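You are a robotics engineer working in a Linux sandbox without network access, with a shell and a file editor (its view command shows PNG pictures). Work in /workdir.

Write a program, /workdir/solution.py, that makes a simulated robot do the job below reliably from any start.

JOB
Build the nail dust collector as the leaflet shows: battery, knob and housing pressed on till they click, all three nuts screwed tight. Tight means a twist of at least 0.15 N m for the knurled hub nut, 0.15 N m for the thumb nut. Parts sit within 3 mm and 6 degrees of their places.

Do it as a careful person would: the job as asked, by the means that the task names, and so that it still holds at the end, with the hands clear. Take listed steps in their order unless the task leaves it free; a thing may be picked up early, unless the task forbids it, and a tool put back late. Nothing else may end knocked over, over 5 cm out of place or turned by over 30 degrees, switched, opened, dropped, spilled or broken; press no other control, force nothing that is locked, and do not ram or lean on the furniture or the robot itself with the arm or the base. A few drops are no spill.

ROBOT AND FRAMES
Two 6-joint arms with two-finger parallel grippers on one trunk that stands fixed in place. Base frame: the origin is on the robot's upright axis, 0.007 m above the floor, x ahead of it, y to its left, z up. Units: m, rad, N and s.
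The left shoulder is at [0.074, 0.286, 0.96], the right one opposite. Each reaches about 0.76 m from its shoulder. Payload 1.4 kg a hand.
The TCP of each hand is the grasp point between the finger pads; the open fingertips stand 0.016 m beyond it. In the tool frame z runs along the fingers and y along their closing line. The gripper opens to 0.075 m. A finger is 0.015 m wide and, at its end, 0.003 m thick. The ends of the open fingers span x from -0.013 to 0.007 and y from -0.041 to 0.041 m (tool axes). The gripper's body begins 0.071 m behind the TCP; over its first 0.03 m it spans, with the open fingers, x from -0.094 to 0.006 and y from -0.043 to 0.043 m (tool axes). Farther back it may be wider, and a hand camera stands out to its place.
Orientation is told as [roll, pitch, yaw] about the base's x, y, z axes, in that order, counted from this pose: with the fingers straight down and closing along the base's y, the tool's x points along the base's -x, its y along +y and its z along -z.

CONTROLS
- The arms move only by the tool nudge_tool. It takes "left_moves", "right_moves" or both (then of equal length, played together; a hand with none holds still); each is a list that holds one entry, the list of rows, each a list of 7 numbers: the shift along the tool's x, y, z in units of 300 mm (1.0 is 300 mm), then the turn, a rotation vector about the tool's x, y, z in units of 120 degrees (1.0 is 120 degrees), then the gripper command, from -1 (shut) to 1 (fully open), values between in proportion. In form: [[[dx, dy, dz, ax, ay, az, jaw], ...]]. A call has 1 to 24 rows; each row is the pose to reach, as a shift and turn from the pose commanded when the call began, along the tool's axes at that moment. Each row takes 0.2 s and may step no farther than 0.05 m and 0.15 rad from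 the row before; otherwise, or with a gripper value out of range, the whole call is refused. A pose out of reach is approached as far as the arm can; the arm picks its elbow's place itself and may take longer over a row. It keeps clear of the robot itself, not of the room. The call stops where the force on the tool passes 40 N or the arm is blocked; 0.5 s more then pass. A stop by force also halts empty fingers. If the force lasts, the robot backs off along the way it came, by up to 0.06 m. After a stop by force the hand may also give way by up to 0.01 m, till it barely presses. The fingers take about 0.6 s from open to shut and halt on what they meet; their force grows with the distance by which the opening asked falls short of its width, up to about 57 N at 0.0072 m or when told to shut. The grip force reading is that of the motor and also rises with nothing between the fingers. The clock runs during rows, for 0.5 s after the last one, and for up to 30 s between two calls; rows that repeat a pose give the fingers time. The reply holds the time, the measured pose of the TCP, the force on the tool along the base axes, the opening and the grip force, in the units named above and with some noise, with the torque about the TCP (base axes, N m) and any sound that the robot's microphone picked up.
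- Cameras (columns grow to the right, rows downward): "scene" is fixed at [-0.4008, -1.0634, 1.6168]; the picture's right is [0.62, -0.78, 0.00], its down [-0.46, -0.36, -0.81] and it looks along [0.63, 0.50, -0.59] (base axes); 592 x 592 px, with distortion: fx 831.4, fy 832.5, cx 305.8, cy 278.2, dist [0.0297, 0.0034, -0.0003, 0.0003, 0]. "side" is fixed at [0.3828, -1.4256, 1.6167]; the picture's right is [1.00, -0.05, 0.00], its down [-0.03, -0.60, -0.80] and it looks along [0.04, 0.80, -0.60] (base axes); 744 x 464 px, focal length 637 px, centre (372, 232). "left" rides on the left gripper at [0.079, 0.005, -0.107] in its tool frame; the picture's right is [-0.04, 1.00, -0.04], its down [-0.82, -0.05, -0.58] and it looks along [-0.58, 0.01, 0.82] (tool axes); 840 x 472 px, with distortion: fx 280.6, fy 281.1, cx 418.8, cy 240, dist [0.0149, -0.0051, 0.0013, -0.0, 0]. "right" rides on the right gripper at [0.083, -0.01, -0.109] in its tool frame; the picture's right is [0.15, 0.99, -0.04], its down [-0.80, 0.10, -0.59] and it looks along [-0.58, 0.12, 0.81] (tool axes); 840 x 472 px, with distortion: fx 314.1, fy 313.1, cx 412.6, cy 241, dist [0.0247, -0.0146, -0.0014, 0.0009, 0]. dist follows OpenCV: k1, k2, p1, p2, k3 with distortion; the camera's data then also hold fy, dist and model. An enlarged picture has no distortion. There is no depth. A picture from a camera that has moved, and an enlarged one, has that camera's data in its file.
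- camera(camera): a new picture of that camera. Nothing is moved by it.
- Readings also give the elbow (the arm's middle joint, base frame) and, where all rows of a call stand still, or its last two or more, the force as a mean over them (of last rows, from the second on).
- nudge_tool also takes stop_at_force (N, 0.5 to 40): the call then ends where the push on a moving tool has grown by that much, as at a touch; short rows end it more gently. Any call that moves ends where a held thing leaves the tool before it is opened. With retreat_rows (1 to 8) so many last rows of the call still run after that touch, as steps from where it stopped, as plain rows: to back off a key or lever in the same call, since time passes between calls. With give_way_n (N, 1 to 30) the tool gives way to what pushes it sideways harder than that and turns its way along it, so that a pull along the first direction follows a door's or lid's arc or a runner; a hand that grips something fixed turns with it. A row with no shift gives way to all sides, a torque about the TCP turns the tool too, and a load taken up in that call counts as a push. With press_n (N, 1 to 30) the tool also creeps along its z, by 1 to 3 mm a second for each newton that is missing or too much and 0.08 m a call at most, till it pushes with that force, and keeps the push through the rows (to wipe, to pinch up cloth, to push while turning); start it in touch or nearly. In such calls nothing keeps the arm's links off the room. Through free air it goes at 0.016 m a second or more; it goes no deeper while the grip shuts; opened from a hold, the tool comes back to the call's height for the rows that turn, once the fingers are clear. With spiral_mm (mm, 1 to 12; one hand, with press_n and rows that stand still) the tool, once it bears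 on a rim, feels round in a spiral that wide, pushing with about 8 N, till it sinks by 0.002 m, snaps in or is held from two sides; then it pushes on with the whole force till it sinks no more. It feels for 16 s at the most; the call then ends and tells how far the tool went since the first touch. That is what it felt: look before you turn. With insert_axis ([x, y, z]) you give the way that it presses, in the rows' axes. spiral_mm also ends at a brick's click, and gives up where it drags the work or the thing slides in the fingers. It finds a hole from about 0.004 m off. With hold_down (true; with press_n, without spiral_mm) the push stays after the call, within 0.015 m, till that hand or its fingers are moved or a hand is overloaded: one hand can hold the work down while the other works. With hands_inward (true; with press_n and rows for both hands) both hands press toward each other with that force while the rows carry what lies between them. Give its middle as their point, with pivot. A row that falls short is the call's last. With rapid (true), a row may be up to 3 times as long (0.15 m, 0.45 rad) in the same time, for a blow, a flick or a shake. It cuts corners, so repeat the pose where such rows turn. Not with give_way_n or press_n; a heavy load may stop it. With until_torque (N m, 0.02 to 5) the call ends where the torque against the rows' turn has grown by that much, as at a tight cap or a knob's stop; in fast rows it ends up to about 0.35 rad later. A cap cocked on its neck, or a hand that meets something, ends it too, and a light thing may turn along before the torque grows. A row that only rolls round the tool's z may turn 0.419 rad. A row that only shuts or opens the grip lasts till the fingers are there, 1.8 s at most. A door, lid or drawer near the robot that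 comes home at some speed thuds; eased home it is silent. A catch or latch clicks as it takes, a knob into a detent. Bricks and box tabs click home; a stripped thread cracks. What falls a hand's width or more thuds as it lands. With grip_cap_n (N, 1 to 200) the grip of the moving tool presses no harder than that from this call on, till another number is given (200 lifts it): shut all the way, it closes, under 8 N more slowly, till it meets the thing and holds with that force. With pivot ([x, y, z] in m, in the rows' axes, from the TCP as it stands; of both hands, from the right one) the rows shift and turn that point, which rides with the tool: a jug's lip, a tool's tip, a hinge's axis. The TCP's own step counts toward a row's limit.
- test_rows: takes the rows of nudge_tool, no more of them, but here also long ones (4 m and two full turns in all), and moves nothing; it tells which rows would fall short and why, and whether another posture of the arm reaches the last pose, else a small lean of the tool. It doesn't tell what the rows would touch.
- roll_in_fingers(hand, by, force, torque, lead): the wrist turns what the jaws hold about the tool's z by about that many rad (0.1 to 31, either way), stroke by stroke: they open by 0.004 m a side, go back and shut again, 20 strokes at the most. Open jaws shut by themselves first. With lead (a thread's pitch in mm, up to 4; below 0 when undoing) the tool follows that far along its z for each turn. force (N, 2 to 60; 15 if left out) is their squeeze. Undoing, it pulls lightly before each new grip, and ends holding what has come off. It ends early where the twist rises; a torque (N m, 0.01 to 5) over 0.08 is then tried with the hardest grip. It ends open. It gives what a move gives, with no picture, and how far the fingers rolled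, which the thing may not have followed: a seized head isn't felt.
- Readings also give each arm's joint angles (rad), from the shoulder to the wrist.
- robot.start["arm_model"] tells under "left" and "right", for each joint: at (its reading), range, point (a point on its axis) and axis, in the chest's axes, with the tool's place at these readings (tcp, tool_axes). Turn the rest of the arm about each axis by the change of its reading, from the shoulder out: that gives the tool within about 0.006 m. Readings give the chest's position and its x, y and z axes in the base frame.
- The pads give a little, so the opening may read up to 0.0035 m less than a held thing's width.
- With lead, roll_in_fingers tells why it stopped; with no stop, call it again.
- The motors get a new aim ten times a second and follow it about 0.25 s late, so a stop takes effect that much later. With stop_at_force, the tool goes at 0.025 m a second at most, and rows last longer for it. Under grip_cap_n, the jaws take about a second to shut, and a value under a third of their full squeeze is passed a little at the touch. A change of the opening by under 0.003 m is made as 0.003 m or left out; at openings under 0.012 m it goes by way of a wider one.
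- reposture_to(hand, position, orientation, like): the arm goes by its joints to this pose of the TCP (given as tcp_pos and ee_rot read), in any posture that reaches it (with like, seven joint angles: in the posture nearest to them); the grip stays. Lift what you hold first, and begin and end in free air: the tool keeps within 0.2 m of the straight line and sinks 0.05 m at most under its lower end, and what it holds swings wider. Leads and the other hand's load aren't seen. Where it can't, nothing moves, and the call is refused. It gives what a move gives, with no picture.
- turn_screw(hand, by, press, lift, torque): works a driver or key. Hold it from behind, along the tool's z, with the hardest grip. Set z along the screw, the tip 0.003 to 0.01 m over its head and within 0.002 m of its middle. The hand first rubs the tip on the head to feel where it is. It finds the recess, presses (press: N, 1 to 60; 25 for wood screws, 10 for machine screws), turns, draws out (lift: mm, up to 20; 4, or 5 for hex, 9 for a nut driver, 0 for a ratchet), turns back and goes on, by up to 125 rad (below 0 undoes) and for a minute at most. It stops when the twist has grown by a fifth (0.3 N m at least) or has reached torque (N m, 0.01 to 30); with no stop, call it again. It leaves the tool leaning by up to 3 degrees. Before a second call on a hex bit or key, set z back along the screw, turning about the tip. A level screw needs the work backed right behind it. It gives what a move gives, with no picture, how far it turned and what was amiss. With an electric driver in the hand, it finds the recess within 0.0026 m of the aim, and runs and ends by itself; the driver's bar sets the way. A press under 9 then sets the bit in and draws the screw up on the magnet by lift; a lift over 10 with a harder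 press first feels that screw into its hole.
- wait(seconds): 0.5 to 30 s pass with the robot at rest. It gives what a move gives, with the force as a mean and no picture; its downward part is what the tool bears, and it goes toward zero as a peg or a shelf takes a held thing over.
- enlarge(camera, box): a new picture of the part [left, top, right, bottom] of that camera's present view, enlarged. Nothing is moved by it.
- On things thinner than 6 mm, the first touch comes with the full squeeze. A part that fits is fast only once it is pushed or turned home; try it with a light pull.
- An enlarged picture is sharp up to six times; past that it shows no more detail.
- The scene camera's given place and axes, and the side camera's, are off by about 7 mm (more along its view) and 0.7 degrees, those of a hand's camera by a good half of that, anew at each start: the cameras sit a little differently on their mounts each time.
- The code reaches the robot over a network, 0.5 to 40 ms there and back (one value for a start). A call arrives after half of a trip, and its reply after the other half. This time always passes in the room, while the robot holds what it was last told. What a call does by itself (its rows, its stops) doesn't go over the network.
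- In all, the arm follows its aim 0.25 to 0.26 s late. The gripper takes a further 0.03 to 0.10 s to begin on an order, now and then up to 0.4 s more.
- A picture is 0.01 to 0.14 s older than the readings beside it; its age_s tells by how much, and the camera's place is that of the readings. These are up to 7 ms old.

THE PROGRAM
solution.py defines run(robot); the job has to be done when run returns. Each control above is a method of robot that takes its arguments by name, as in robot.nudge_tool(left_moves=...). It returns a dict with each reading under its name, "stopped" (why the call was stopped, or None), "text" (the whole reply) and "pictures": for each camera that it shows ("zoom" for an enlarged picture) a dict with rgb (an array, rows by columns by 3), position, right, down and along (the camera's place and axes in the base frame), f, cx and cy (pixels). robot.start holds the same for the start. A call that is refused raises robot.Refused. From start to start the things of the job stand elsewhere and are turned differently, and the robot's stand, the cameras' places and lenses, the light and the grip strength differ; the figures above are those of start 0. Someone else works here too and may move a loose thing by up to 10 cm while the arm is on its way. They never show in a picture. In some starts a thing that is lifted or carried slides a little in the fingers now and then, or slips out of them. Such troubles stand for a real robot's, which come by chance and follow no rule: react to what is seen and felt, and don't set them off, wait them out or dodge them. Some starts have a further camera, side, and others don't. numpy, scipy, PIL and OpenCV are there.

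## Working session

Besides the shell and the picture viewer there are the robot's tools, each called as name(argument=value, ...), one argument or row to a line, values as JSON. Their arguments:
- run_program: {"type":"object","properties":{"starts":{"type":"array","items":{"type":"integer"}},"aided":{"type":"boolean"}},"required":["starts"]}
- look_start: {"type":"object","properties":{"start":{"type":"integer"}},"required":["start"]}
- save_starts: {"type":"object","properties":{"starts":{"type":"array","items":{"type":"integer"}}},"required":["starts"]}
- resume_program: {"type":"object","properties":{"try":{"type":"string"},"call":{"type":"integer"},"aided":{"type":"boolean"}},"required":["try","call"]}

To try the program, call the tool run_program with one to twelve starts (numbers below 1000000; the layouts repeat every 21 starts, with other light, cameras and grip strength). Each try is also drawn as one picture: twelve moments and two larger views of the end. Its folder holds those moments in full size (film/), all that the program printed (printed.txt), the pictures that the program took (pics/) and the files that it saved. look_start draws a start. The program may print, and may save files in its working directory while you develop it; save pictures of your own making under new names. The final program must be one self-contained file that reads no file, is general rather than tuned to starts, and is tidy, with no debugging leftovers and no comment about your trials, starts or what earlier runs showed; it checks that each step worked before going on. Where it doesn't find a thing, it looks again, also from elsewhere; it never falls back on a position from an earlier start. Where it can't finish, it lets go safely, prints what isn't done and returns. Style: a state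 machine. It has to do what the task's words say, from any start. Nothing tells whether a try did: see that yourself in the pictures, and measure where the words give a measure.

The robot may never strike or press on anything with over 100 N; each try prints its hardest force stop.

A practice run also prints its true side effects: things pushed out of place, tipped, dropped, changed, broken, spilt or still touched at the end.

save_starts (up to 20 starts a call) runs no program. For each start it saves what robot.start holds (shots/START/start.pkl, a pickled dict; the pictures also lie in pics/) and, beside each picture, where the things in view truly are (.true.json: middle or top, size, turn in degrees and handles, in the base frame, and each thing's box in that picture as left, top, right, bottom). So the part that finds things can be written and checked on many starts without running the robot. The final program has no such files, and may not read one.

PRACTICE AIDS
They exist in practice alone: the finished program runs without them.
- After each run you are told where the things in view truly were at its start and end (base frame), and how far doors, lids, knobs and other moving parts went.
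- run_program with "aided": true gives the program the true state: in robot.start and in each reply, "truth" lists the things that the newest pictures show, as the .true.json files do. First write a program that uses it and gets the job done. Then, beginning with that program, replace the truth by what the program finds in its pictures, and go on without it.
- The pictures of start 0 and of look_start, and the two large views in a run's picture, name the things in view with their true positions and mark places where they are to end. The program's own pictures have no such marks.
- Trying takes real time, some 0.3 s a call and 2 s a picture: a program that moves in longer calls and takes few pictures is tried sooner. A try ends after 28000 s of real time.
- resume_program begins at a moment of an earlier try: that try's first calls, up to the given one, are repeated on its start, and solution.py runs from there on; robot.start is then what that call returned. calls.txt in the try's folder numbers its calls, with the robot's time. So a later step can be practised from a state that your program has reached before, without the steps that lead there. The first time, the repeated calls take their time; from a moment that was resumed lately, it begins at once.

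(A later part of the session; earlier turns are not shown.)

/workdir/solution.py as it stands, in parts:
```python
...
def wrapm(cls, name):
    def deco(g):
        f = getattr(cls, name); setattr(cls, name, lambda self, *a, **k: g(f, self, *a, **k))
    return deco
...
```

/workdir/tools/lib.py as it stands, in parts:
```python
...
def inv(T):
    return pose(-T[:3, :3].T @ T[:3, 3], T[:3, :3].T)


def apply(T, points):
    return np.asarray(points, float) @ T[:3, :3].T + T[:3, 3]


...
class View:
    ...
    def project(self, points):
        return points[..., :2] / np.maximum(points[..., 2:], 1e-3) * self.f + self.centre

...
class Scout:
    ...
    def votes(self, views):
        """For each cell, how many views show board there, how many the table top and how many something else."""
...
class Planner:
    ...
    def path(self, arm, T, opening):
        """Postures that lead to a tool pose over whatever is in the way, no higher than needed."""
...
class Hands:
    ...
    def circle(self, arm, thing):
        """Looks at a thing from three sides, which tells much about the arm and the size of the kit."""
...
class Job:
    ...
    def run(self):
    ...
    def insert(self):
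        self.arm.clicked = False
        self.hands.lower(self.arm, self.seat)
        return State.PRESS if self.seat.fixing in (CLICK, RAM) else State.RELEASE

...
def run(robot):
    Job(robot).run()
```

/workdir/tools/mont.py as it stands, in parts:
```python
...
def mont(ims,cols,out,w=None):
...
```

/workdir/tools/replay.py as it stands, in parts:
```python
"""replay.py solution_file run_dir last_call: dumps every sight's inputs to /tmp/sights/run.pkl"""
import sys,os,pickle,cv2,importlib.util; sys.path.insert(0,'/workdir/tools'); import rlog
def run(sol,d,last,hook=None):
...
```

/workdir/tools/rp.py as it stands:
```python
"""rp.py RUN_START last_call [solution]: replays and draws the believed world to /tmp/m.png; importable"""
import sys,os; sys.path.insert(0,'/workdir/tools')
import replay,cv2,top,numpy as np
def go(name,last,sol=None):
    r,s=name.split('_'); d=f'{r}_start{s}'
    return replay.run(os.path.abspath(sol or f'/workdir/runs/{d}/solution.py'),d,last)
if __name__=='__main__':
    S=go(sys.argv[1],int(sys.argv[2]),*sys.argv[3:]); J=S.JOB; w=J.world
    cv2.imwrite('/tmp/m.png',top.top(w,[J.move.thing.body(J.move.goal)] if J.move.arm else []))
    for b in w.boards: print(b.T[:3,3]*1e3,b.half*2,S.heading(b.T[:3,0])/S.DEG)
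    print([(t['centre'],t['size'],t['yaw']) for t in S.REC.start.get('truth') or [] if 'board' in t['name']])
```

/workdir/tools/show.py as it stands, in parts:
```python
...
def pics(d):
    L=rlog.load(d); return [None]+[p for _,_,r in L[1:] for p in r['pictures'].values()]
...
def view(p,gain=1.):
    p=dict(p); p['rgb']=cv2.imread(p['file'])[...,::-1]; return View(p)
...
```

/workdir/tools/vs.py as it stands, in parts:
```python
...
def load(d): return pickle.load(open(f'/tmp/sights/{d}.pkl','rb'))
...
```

View /tmp/m.png

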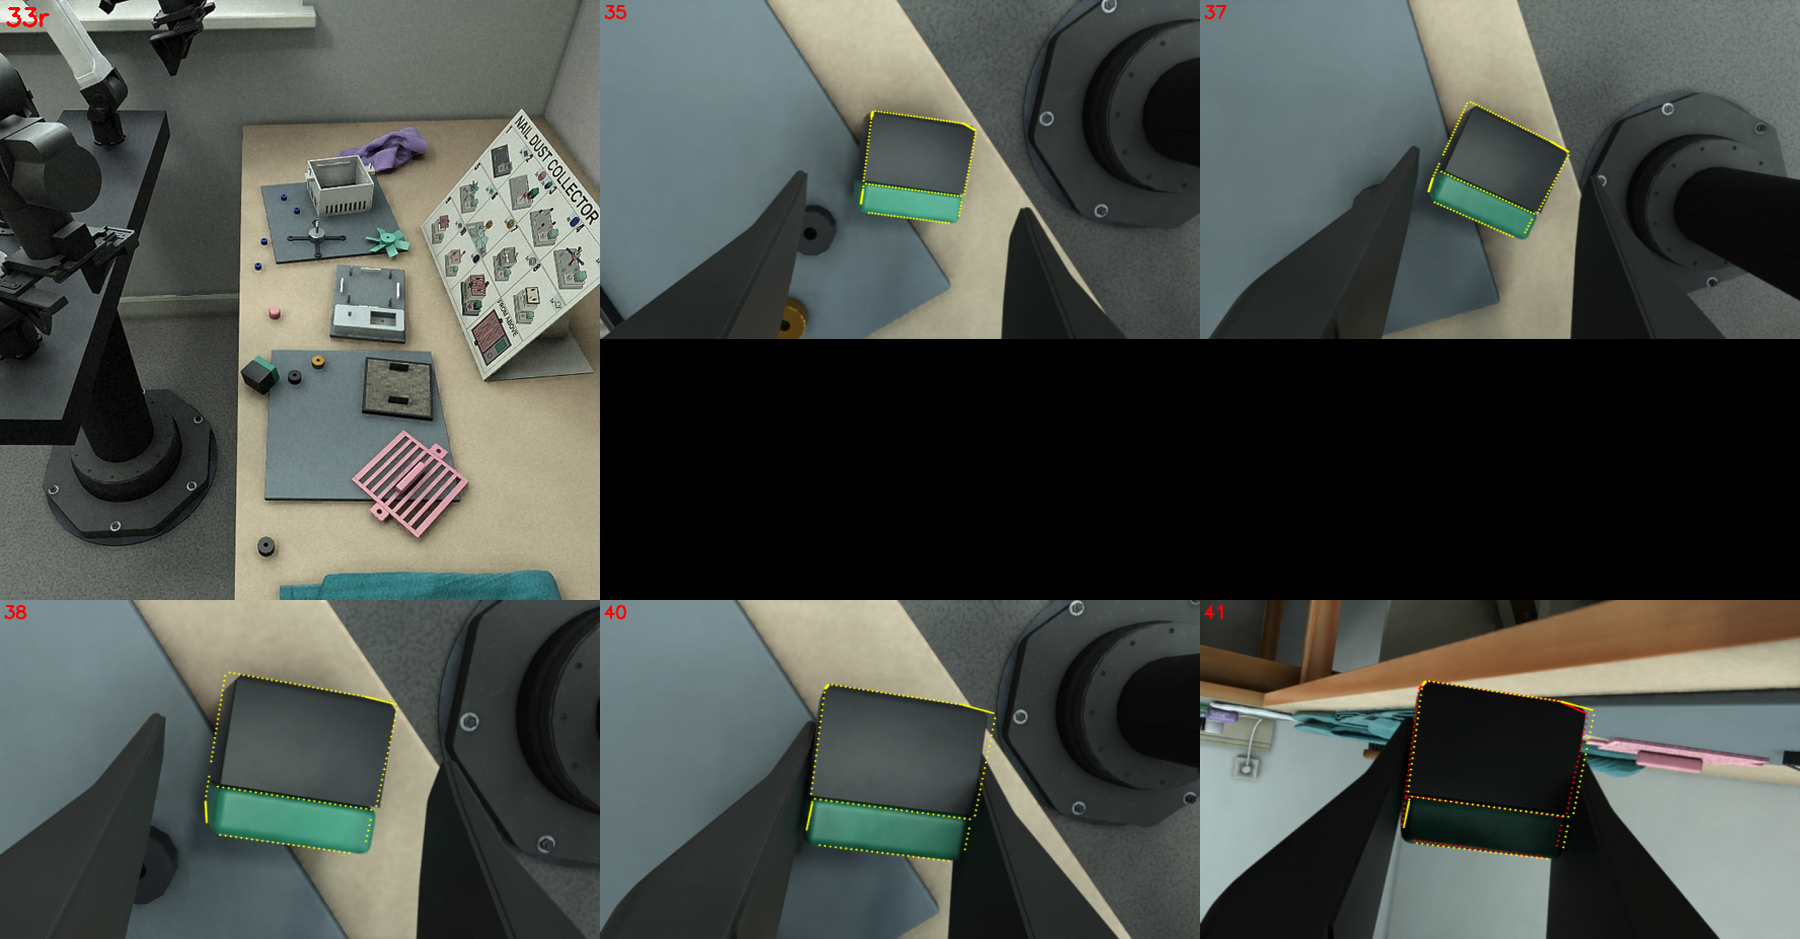

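```bash
cd /workdir && export OMP_NUM_THREADS=1; cat src/25_parts.py | sed -n 1,60p; cat > tools/dumpvotes.py <<'E'
"""stores the views and the world at map_table of recorded tries"""
import sys,os,pickle,glob; sys.path.insert(0,'/workdir/tools')
import replay,numpy as np
for d in sys.argv[1:]:
    def hook(S):
        @S.wrapm(S.Scout,'map_table')
        def _(f,self,views):
            w=self.world
            pickle.dump(dict(votes=self.votes(views),middles=[(t.name,t.middle) for t in w.things if t.known and t.scaled],truth=S.REC.truth),open(f'/tmp/votes/{d}.pkl','wb')); raise S.Quit
    replay.run(f'/workdir/runs/{d}/solution.py',d,200,hook)
E
mkdir -p /tmp/votes; (python tools/dumpvotes.py $(ls runs | grep ^020) > /dev/null & python tools/dumpvotes.py $(ls runs | grep ^019) >/dev/null; wait); ls /tmp/votes
cat > /tmp/v.py <<'E'
import sys,glob,pickle; sys.path.insert(0,'/workdir/tools')
from lib import *; from mont import mont
ims=[]
for f in sorted(glob.glob('/tmp/votes/0*')):
    D=pickle.load(open(f,'rb')); b,t,o=D['votes']; im=(np.dstack([b,t,o*.4])/2.5*255).clip(0,255).astype(np.uint8); cv2.putText(im,f[-10:-4],(5,390),0,1,(255,255,255),2); ims.append(im)
mont(ims,3,'/tmp/m.png',600)
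E
python /tmp/v.py
```

```text
# ---------------------------------------------------------------- the kit, in mm at its nominal size

FAN_X, POST, PLATE_TOP, POD_TOP, BAY_FLOOR, STUD_Y = -28, 40, 12, 32, 18, 71
BAY, KNOB_SHAFT = (68, 26), (68, -36)


def span(half, middle=0.0):
    return middle - half, middle + half


def quarter_turns(x=0.0, first=0.0):
    return [pose((x, 0, 0), rot_z(first + k * math.pi / 2)) for k in range(4)]


def chassis_shape():
    s = Shape(2.5)
    s.box(span(100), span(70), (0, PLATE_TOP), SLATE, 3.5)
    s.box((41, 95), span(59), (PLATE_TOP - 0.5, POD_TOP), GREY, 0.4, edges="y")
    s.box((46, 90), span(64), (PLATE_TOP - 0.5, POD_TOP), GREY, 0.4, edges="x")
    for x, y in itertools.product((46, 90), span(59)):
        s.cylinder(x, y, (PLATE_TOP, POD_TOP), 5, GREY, edges="z")
    s.patch(span(17.3, BAY[0]), span(23.3, BAY[1]), POD_TOP, HOLE)
    s.pin(*KNOB_SHAFT, (POD_TOP, 44))
    for place in quarter_turns(FAN_X):
        s.pin(*apply(place, (POST, POST, 0))[:2], (PLATE_TOP, 34))
        s.box(span(1.4, 55.8), span(20), (10, 20), WHITE, 1.3, place=place)
    return s.done()


def housing_shape():
    s = Shape(3)
    for k, place in enumerate(quarter_turns()):
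        s.box((58, 62), span(62), (0, 72), GREY, 0.5, "yz" if k % 2 else "y", place)
        s.box((54, 58), span(40), (59, 62), GREY, 0.0, "", place)
        for i in range(-4, 5):
            s.patch((-29, -7), span(2.45, 11 * i), 62, BLACK, place @ pose(R=rot_y(math.pi / 2)))
    for k in (-1, 1):
        s.box(span(12), (k * 61, k * 80), (62, 72), GREY, 1.0)
        s.pin(0, k * STUD_Y, (72, 90))
    return s.done()


def filter_shape():
    s = Shape(2.5)
    for place in quarter_turns():
        s.box((53.3, 57.3), span(57.3), (0, 10), BLACK, 0.6, "y", place)
    s.box(span(53.3), span(53.3), (0, 8), WHITE, edges="")
    for k in (-1, 1):
        s.box(span(1.4, k * 35), span(16), (0, 26), BLACK, 0.6)
    return s.done()


def grille_shape():
    s = Shape(2.5)
    for k in (-1, 1):
        s.box(span(62), (k * 56, k * 62), (0, 4), PINK, 0.6, "x")
        s.box((k * 53.2, k * 62), span(57), (0, 4), PINK, 0.6, "y")
        s.box(span(12), (k * 59, k * 80), (0, 4), PINK, 1.2)
019_start1013.pkl
019_start1016.pkl
019_start128.pkl
019_start130.pkl
019_start132.pkl
019_start139.pkl
020_start127.pkl
020_start129.pkl
020_start133.pkl
020_start136.pkl
020_start140.pkl
020_start144.pkl
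```

View /tmp/m.png

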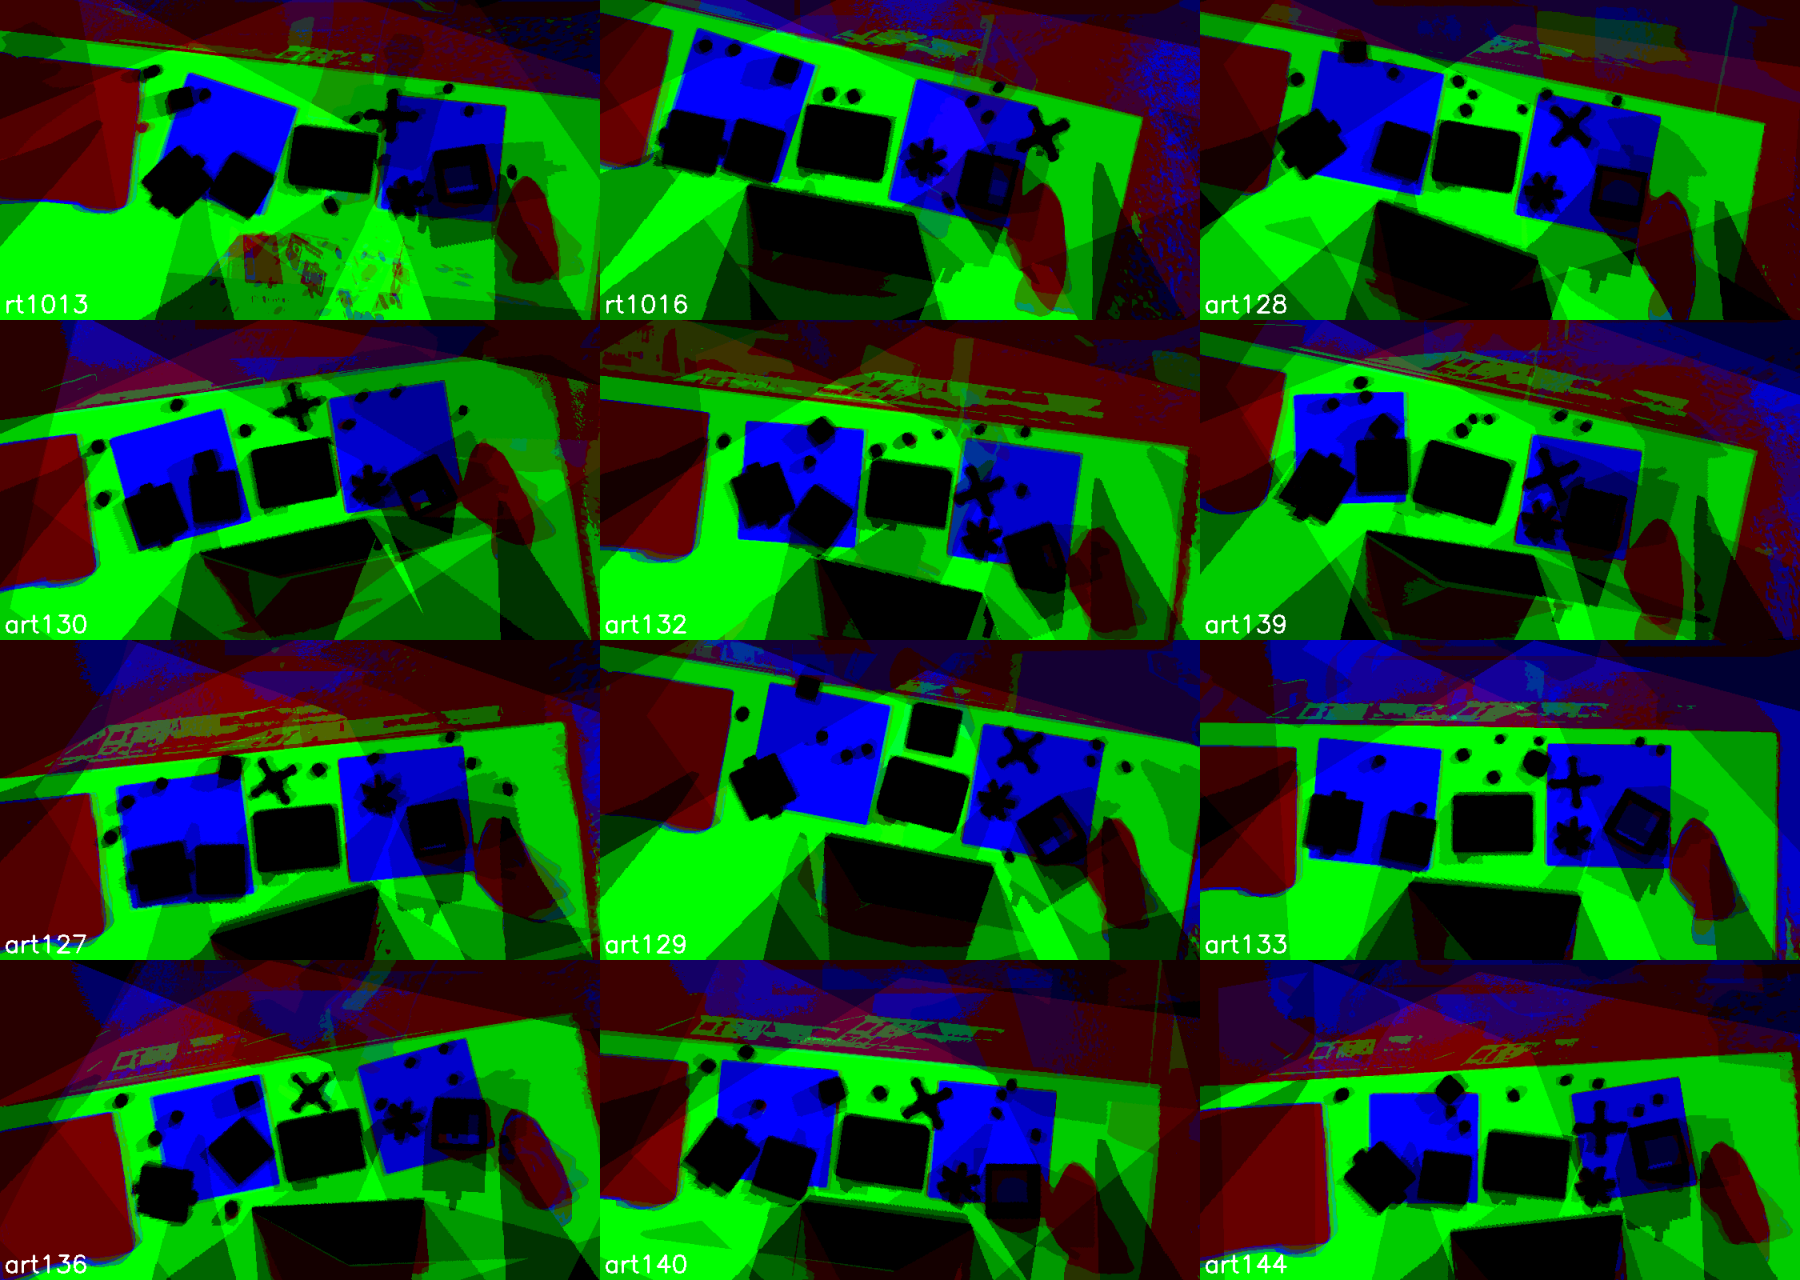

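```bash
cd /workdir && export OMP_NUM_THREADS=1; ./sm 019 0 | cut -c1-100; sed -n 60,117p src/25_parts.py; ./lg 020_129 78 96 'STATE|sight r|held|SETB|exam|CALL'; ./lg 020_129 0 41 'batt'; python tools/show.py 020_start129 3 600 58 59 60 61 109 110
```

```text
019_start128 L2 [316 p153 285s] END 8 15  0.951 cpu 36 real 638 damR damR damR damR motR impR ! impR

019_start130 L4 [258 p134 230s] END 8 15  0.927 cpu 30 real 322 damR damR damR ! damL~ damR motR imp

019_start132 L6 [269 p130 246s] END 8 15  0.936 cpu 29 real 353 damR damL~ damR damR damR motR impL
019_start139 L13 [284 p141 255s] END 8 15  1.024 cpu 33 real 450 damR damR damR damR motR impR ! imp

019_start1013 L5 [578 p210 722s] END 15 15  0.957 cpu 60 real 1312 houL ! houR ! houR griR griR~ fil

019_start1016 L8 [429 p140 634s] END 15 15  1.016 cpu 43 real 1009 houR griR griR~ filR griR nutR nu
        s.box(span(12), (k * 59, k * 80), (0, 4), PINK, 1.2)
        s.hole(0, k * STUD_Y, 4, 3.6)
    for i in range(-3, 4):
        s.box(span(3, 14 * i), span(57), (0, 4), PINK, 0.6, "y")
    s.box(span(6), span(30), (4, 18), PINK, 3)
    return s.done()


def motor_shape():
    s = Shape(1.5)
    for place in quarter_turns(first=math.pi / 4):
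        x, y, _ = apply(place, (POST * math.sqrt(2), 0, 0))
        s.box((16, 50.5), span(5), (0, 4), BLACK, 0.6, "x", place)
        s.cylinder(x, y, (0, 4), 8, BLACK, bevel=0.5)
        s.hole(x, y, 4, 3.6, material=CREASE)
    s.cylinder(0, 0, (0, 18), 17, STEEL, edges="tz", bevel=0.6)
    s.pin(0, 0, (18, 47))
    return s.done()


def impeller_shape():
    s = Shape(1.5)
    s.cylinder(0, 0, (0, 18), 16, GREEN, bevel=0.5)
    s.hole(0, 0, 18, 3.35)
    s.hole(0, 0, 0, 3.35, -1)
    for k in range(6):
        s.box((14, 46.8), span(9.8), (0.3, 1), GREEN, 0.3, place=pose((0, 0, 5.5), rot_z(k * math.pi / 3) @ rot_x(24 * DEG)))
    return s.done()


def battery_shape():
    s = Shape(1.5)
    s.box(span(17), span(23), (0, 30), BLACK, 0.5)
    s.box(span(17), span(23), (29, 44), GREEN, 3.5)
    return s.done()


def knob_shape():
    s = Shape(0.7)
    s.cylinder(0, 0, (0, 14), 11, PINK, edges="bz", bevel=1.0)
    s.cylinder(0, 0, (13, 14), 11, PINK, edges="t")
    s.cylinder(0, 0, (14, 16), 11, PINK, 9, edges="t")
    s.hole(0, 0, 0, 3.35, -1)
    return s.done()


def ring_shape(radius, height, material):
    s = Shape(0.6)
    s.cylinder(0, 0, (0, height), radius, material, bevel=0.5)
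    s.hole(0, 0, height, 3.35)
    s.hole(0, 0, 0, 3.35, -1)
    return s.done()


def leaflet_shape():
    s = Shape(6, creases=False)
    s.box(span(210), (0, 297), (-2, 0), PAPER, place=pose((0, -70, 2), rot_x(62 * DEG)))
    return s.done()
78 p54  sight r chassis ok 0.43 sh 0.59 su 1 [-0.8 0. -0.2 0.1 -3.3 1.5] err [-1.7 9.1 -2.2] tilt 0/0 
78 p54  held knob ok 0.85/0.87 err [-2.2 7.3 -1.6] tilt 1/1 
80 p55  sight r chassis ok 0.43 sh 0.59 su 0 [0.2 -0. -0.1 -0.6 0.2 -0.4] err [-1.8 9. -2.2] tilt 0/0 
80 p55  held knob ok 0.84/0.87 err [-1.9 7.3 -1.5] tilt 0/1 
82 p56  sight r chassis ok 0.49 sh 0.59 su 3 [0.9 -0.2 -0. -1.6 2.8 -3.4] err [-1.8 8.9 -2.1] tilt 0/0 
82 p56  held knob ok 0.83/0.87 err [-1.2 7.4 -2.] tilt 0/1 
84 p57  sight r chassis ok 0.50 sh 0.59 su 1 [0.3 0.3 -0.1 -1.9 1.3 -2.1] err [-1.8 8.9 -2.1] tilt 0/0 
84 p57  held knob ok 0.83/0.87 err [-1. 7.5 -2.2] tilt 0/1 
84 p57  STATE press knob 
86 p58  sight r chassis ok 0.50 sh 0.59 su 1 [0.6 -0.4 0.4 -1.1 2.5 -0.] err [-1.6 8.9 -2.1] tilt 0/0 
86 p58  held knob ok 0.81/0.87 err [-0.7 7.6 -2.8] tilt 0/1 
87 p58  CALL nudge_tool | None {'heard': 'snap'} 
88 p59  sight r chassis ok 0.51 sh 0.59 su 0 [0.1 0.3 0.1 -0.9 0.4 -0.5] err [-1.6 8.9 -2.2] tilt 0/0 
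88 p59  held knob ok 0.83/0.87 err [-0.8 7.6 -2.8] tilt 0/1 
89 p59  STATE release knob 
93 p60  sight r chassis ok 0.50 sh 0.60 su 2 [-1.1 -0.2 -1.2 -1.9 -1.7 1.] err [-1.4 8.9 -2.2] tilt 0/0 
93 p60  sight r knob ok 0.74 sh 0.87 su 1 [-2. 0.4 -2. -6.2 23. 0.5] err [-0.7 7.3 -2.] tilt 1/0 
93 p60  STATE check knob 
93 p60  STATE choose battery scale 0.944 cpu 24 real 146 
93 p60  STATE approach battery battery right cost 16.4 [450.1 -350.4] r 0.17 tilt 14 w 45 
94 p60  CALL nudge_tool | None {'right hand out of reach approached as far as the arm can': "row 11 (row 11: the arm would meet the robot's body; short by 0.
95 p61  exam right battery NO 0.28 sh 0.78 [215.2 -377.3 761.3] 
95 p61  SETBACK approach the battery is not where it was expected 
95 p61  STATE recover battery 
19 p17  exam scene battery NO 0.46 sh 0.83 [220.8 -384.7 762.1] 
20 p18  exam right battery ok 0.62 sh 0.72 [214. -381. 769.] err [1.2 -0. 0.8] tilt 97/89 
```

View /tmp/m.png

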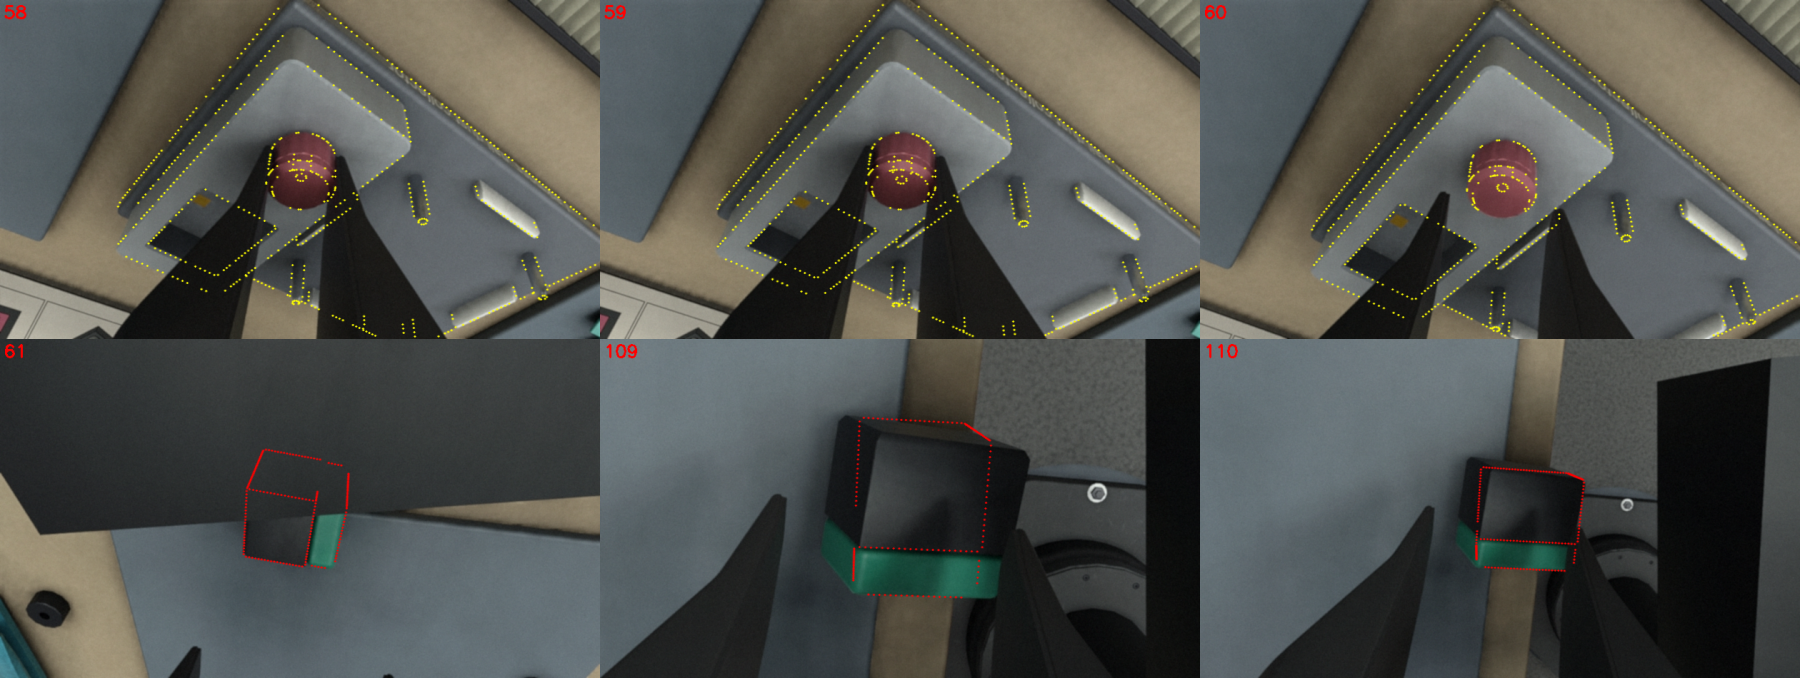

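```bash
cd /workdir && export OMP_NUM_THREADS=1; grep -m1 "out of reach" runs/020_start129/my.txt; ./lg 020_129 96 166 'STATE|ok|SETB|CALL|p1[01]' | cut -c1-140 | tail -30; grep -h "out of reach" runs/0{17,18,19,20}*/my.txt | cut -c1-250 | head; python - <<'E'
import sys; sys.path.insert(0,'tools'); import rlog
L=rlog.load('020_start129')
print([t for t in L[0][2]['truth'] if 'batt' in t['name']]); print(L[0][2]['arm_model'].keys(), L[0][2].keys())
E
cat src/22_hand.py; python tools/show.py 020_start129 2 800 17 18 109r 110r
```

```text
[94 p60 79s]    CALL nudge_tool | None {'right hand out of reach, approached as far as the arm can': "row 11 (row 11: the arm would meet the robot's body; short by 0.009 m and 0.017 rad)"}
99 p61  STATE search battery 
148 p100  exam left battery NO 0.47 sh 0.42 [521.6 -626.7 753.] 
149 p101  exam left battery NO 0.50 sh 0.38 [508.5 -598. 762.6] 
149 p101  STATE choose battery scale 0.944 cpu 39 real 221 
149 p101  SETBACK choose no battery is in sight and in reach 
149 p101  STATE recover battery 
150 p101  mv r 0 F [0.6 -1.1 1.2] w 75.0 0.1 z 1.0415 
151 p101  mv r 2 F [0.4 -0.1 0.2] w 75.0 0.0 z 1.0418 
152 p101  mv r 3 F [1.0 0.4 1.3] w 75.0 0.1 z 1.0418 
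153 p101  mv r 1 F [0.2 0.1 0.9] w 75.0 0.1 z 1.0418 
153 p101  STATE search battery 
158 p106  exam scene battery NO 0.46 sh 0.83 [218.5 -378.5 759.8] 
159 p107  exam right battery ok 0.54 sh 0.71 [212.7 -378.8 762.6] err [-2.9 4.2 6.1] tilt 94/89 
159 p107  STATE choose battery scale 0.944 cpu 42 real 232 
159 p107  STATE approach battery battery right cost 8.9 [291.5 -420.9] r 0.17 tilt 28 w 32 
160 p107  mv r 17 F [1.9 0.5 -0.2] w 48.0 0.1 z 0.8732 
161 p108  exam right battery ok 0.58 sh 0.73 [211.1 -378.8 769.1] err [8.7 1.6 -6.1] tilt 90/89 
162 p108  mv r 4 F [-0.4 1.1 0.7] w 48.0 0.1 z 0.8203 
163 p109  sight r battery NO 0.33 sh 0.54 su 10 [0. 0. 0. 0. 0. 0.] err [8.7 1.6 -6.1] tilt 90/89 
164 p110  exam right battery NO 0.46 sh 0.67 [222.7 -381.4 756.9] 
164 p110  SETBACK approach the battery is not where it was expected 
164 p110  STATE recover battery 
165 p110  mv r 0 F [-0.1 0.6 1.0] w 48.0 0.1 z 0.8203 
166 p110  mv r 2 F [-0.4 -0.2 0.8] w 48.0 0.2 z 0.8204 
[94 p60 79s]    CALL nudge_tool | None {'right hand out of reach, approached as far as the arm can': "row 11 (row 11: the arm would meet the robot's body; short by 0.009 m and 0.017 rad)"}
[107 p48 107s]    CALL nudge_tool | None {'right hand out of reach, approached as far as the arm can': "row 5 (row 5: the arm would meet the robot's body; short by 0.004 m and 0.035 rad)"}
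[109 p49 108s]    CALL nudge_tool | None {'right hand out of reach, approached as far as the arm can': "row 1 (row 1: the arm would meet the robot's body; short by 0.004 m and 0.0 rad)"}
[110 p49 109s]    CALL nudge_tool | None {'right hand out of reach, approached as far as the arm can': "row 1 (row 1: the arm would meet the robot's body; short by 0.003 m and 0.0 rad)"}
[116 p49 113s]    CALL nudge_tool | None {'right hand out of reach, approached as far as the arm can': "row 1 (row 1: the arm would meet the robot's body; short by 0.003 m and 0.0 rad)"}
[117 p49 114s]    CALL nudge_tool | None {'right hand out of reach, approached as far as the arm can': "row 1 (row 1: the arm would meet the robot's body; short by 0.004 m and 0.0 rad)"}
[119 p49 115s]    CALL nudge_tool | None {'right hand out of reach, approached as far as the arm can': "row 1 (row 1: the arm would meet the robot's body; short by 0.003 m and 0.0 rad)"}
[121 p49 117s]    CALL nudge_tool | None {'right hand out of reach, approached as far as the arm can': "row 1 (row 1: the arm would meet the robot's body; short by 0.003 m and 0.0 rad)"}
[124 p49 119s]    CALL nudge_tool | None {'right hand out of reach, approached as far as the arm can': "row 1 (row 1: the arm would meet the robot's body; short by 0.003 m and 0.0 rad)"}
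[125 p49 120s]    CALL nudge_tool | None {'right hand out of reach, approached as far as the arm can': "row 1 (row 1: the arm would meet the robot's body; short by 0.003 m and 0.0 rad)"}
[{'name': 'battery pack', 'centre': [0.214, -0.383, 0.763], 'size': [0.032, 0.044, 0.042], 'yaw': 168.0, 'tilt': 89, 'foot_top_z': [0.74, 0.786]}]
dict_keys(['left', 'right']) dict_keys(['stopped', 'text', 'time', 'left_tcp_pos', 'left_ee_rot', 'left_contact_force', 'left_ft_torque', 'left_gripper_width', 'left_grip_force', 'left_joint angles', 'left_elbow', 'right_tcp_pos', 'right_ee_rot', 'right_contact_force', 'right_ft_torque', 'right_gripper_width', 'right_grip_force', 'right_joint angles', 'right_elbow', 'chest position', 'chest axes', 'truth', 'pictures', 'arm_model'])


# ---------------------------------------------------------------- the hand, in mm in the tool frame

# Sections of a finger: z, front x, back x, and its inner and outer face counted from the opening.
FINGER = [(16.2, 6.3, -2.6, 0.6, 1.9), (14.7, 7.0, -5.5, 0.0, 2.8), (-10.5, 6.5, -27.7, 0.6, 7.6),
          (-16.5, 6.9, -33.0, 1.1, 9.5), (-47.2, 6.9, -66.0, 3.5, 22.4), (-53.6, 8.3, -87.7, 2.7, 23.7)]
PINCH = np.array([0.0, 0.0, 10 * MM])
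FULL_OPENING = 0.075


@functools.lru_cache(maxsize=None)
def hand_shape(opening, body=True, tips=True, fine=False):
    s = Shape(1.0, creases=False)
    for k in (-1, 1):
        rings = [[(x, k * (opening / 2 + y), z) for x, y in ((f, i), (f, o), (b, i + 0.6 * (o - i)), (b, i))]
                 for z, f, b, i, o in FINGER[0 if tips else 3:]]
        for j, (low, high) in enumerate(zip(rings[1:], rings)):
            s.spacing = (1.2 if j else 0.25) if fine else 12
            s.prism(low, high, BLACK, edges="z" if j else "zt")
    if body:
        s.spacing = 30
        s.box((-94, 8), (-62, 62), (-101, -60), BLACK)
        s.box((-78, -10), (-34, 34), (-200, -101), BLACK)
        s.box((-10, 80), (-8, 8), (-125, -100), BLACK, edges="x")
        s.box((-16, 16), (-20, 20), (-16, 16), BLACK, place=pose((81, 0, -108), rot_y(-35 * DEG)))
    return s.done()
```

View /tmp/m.png

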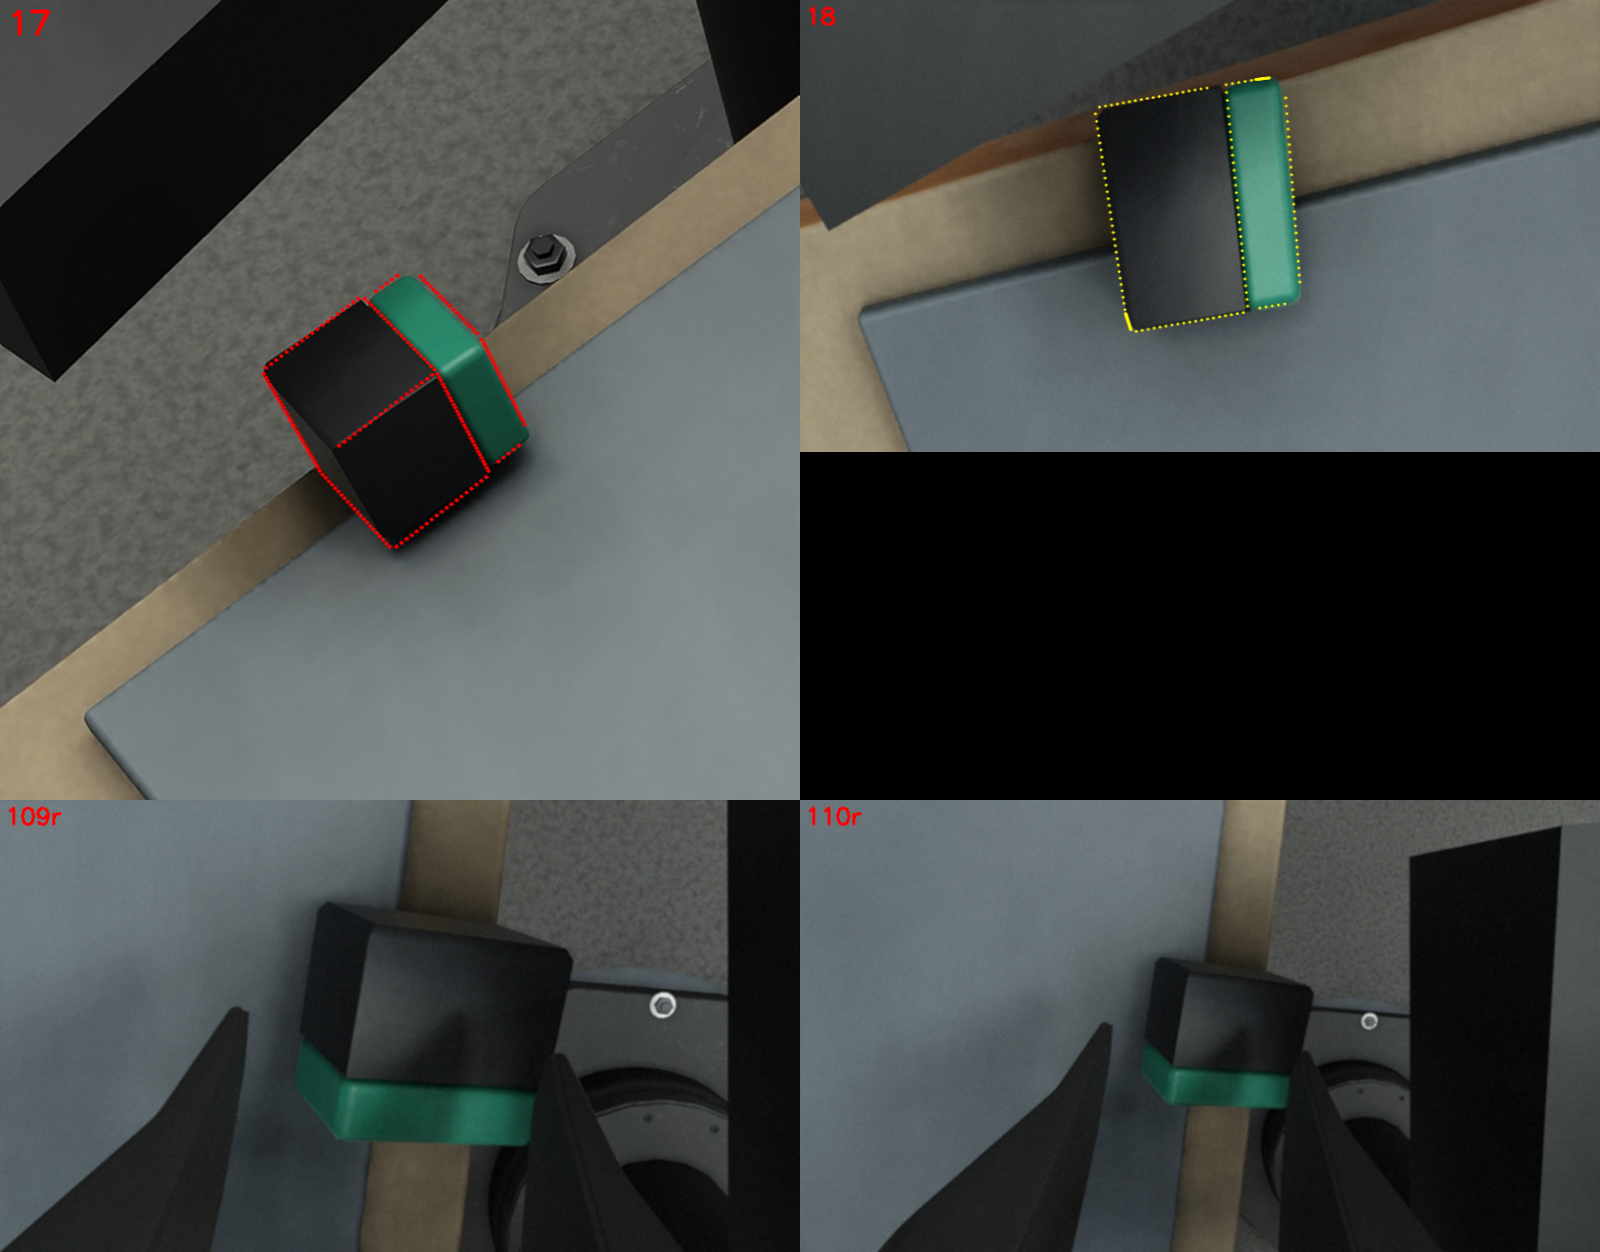

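```bash
cd /workdir && export OMP_NUM_THREADS=1; cat > /tmp/p.py <<'E'
import sys; sys.path.insert(0,'/workdir/tools')
import rp,cv2,numpy as np
from show import pics,view; from mont import mont
S=rp.go('020_133',41); w=S.JOB.world; P=pics('020_start133'); ims=[]
import pickle; pickle.dump([(c.name,c.T) for c in w.fixed+[a.camera for a in w.arms]]+[w.right.base],open('/tmp/cams.pkl','wb')); print(w.right.base,[(k,P[k]['cam'],P[k]['file']) for k in (32,33,34,35)])
E
python /tmp/p.py; cat > /tmp/q.py <<'E'
import sys; sys.path.insert(0,'/workdir/tools')
from lib import *; import pickle
from show import pics,view; from mont import mont
C=pickle.load(open('/tmp/cams.pkl','rb')); base=C.pop(); C=dict(C); P=pics('020_start133'); ims=[]
x0,x1,y,z0,z1=map(float,sys.argv[1:])
for k in (34,35,32,33):
    v=view(P[k]); im=cv2.imread(P[k]['file']); im=(255*(im/255.)**.6).astype(np.uint8); im=cv2.resize(im,None,fx=2,fy=2)
    K=np.array([(a,b,base[2]+c) for a in (x0,x1) for b in (-y,y) for c in (z0,z1)])
    for i in range(8):
        for j in range(i):
            if bin(i^j).count('1')==1:
                p=apply(inv(C[P[k]['cam']]),np.linspace(K[i],K[j],60 if i^j!=1 else 6)); 
                for u in v.project(p[p[:,2]>.03])*2: cv2.circle(im,tuple(u.astype(int).tolist()),2,(0,255,255),-1)
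    ims.append(im)
mont(ims,2,'/tmp/m.png',800)
E
python /tmp/q.py -0.12 0.12 0.45 -0.12 -0.067
```

```text
stop at 42
quit
[ 0.1 -0.3  1. ] [(32, 'left', '/workdir/runs/020_start133/pics/042_zoom.png'), (33, 'right', '/workdir/runs/020_start133/pics/043_zoom.png'), (34, 'scene', '/workdir/runs/020_start133/pics/044_zoom.png'), (35, 'side', '/workdir/runs/020_start133/pics/045_zoom.png')]
```

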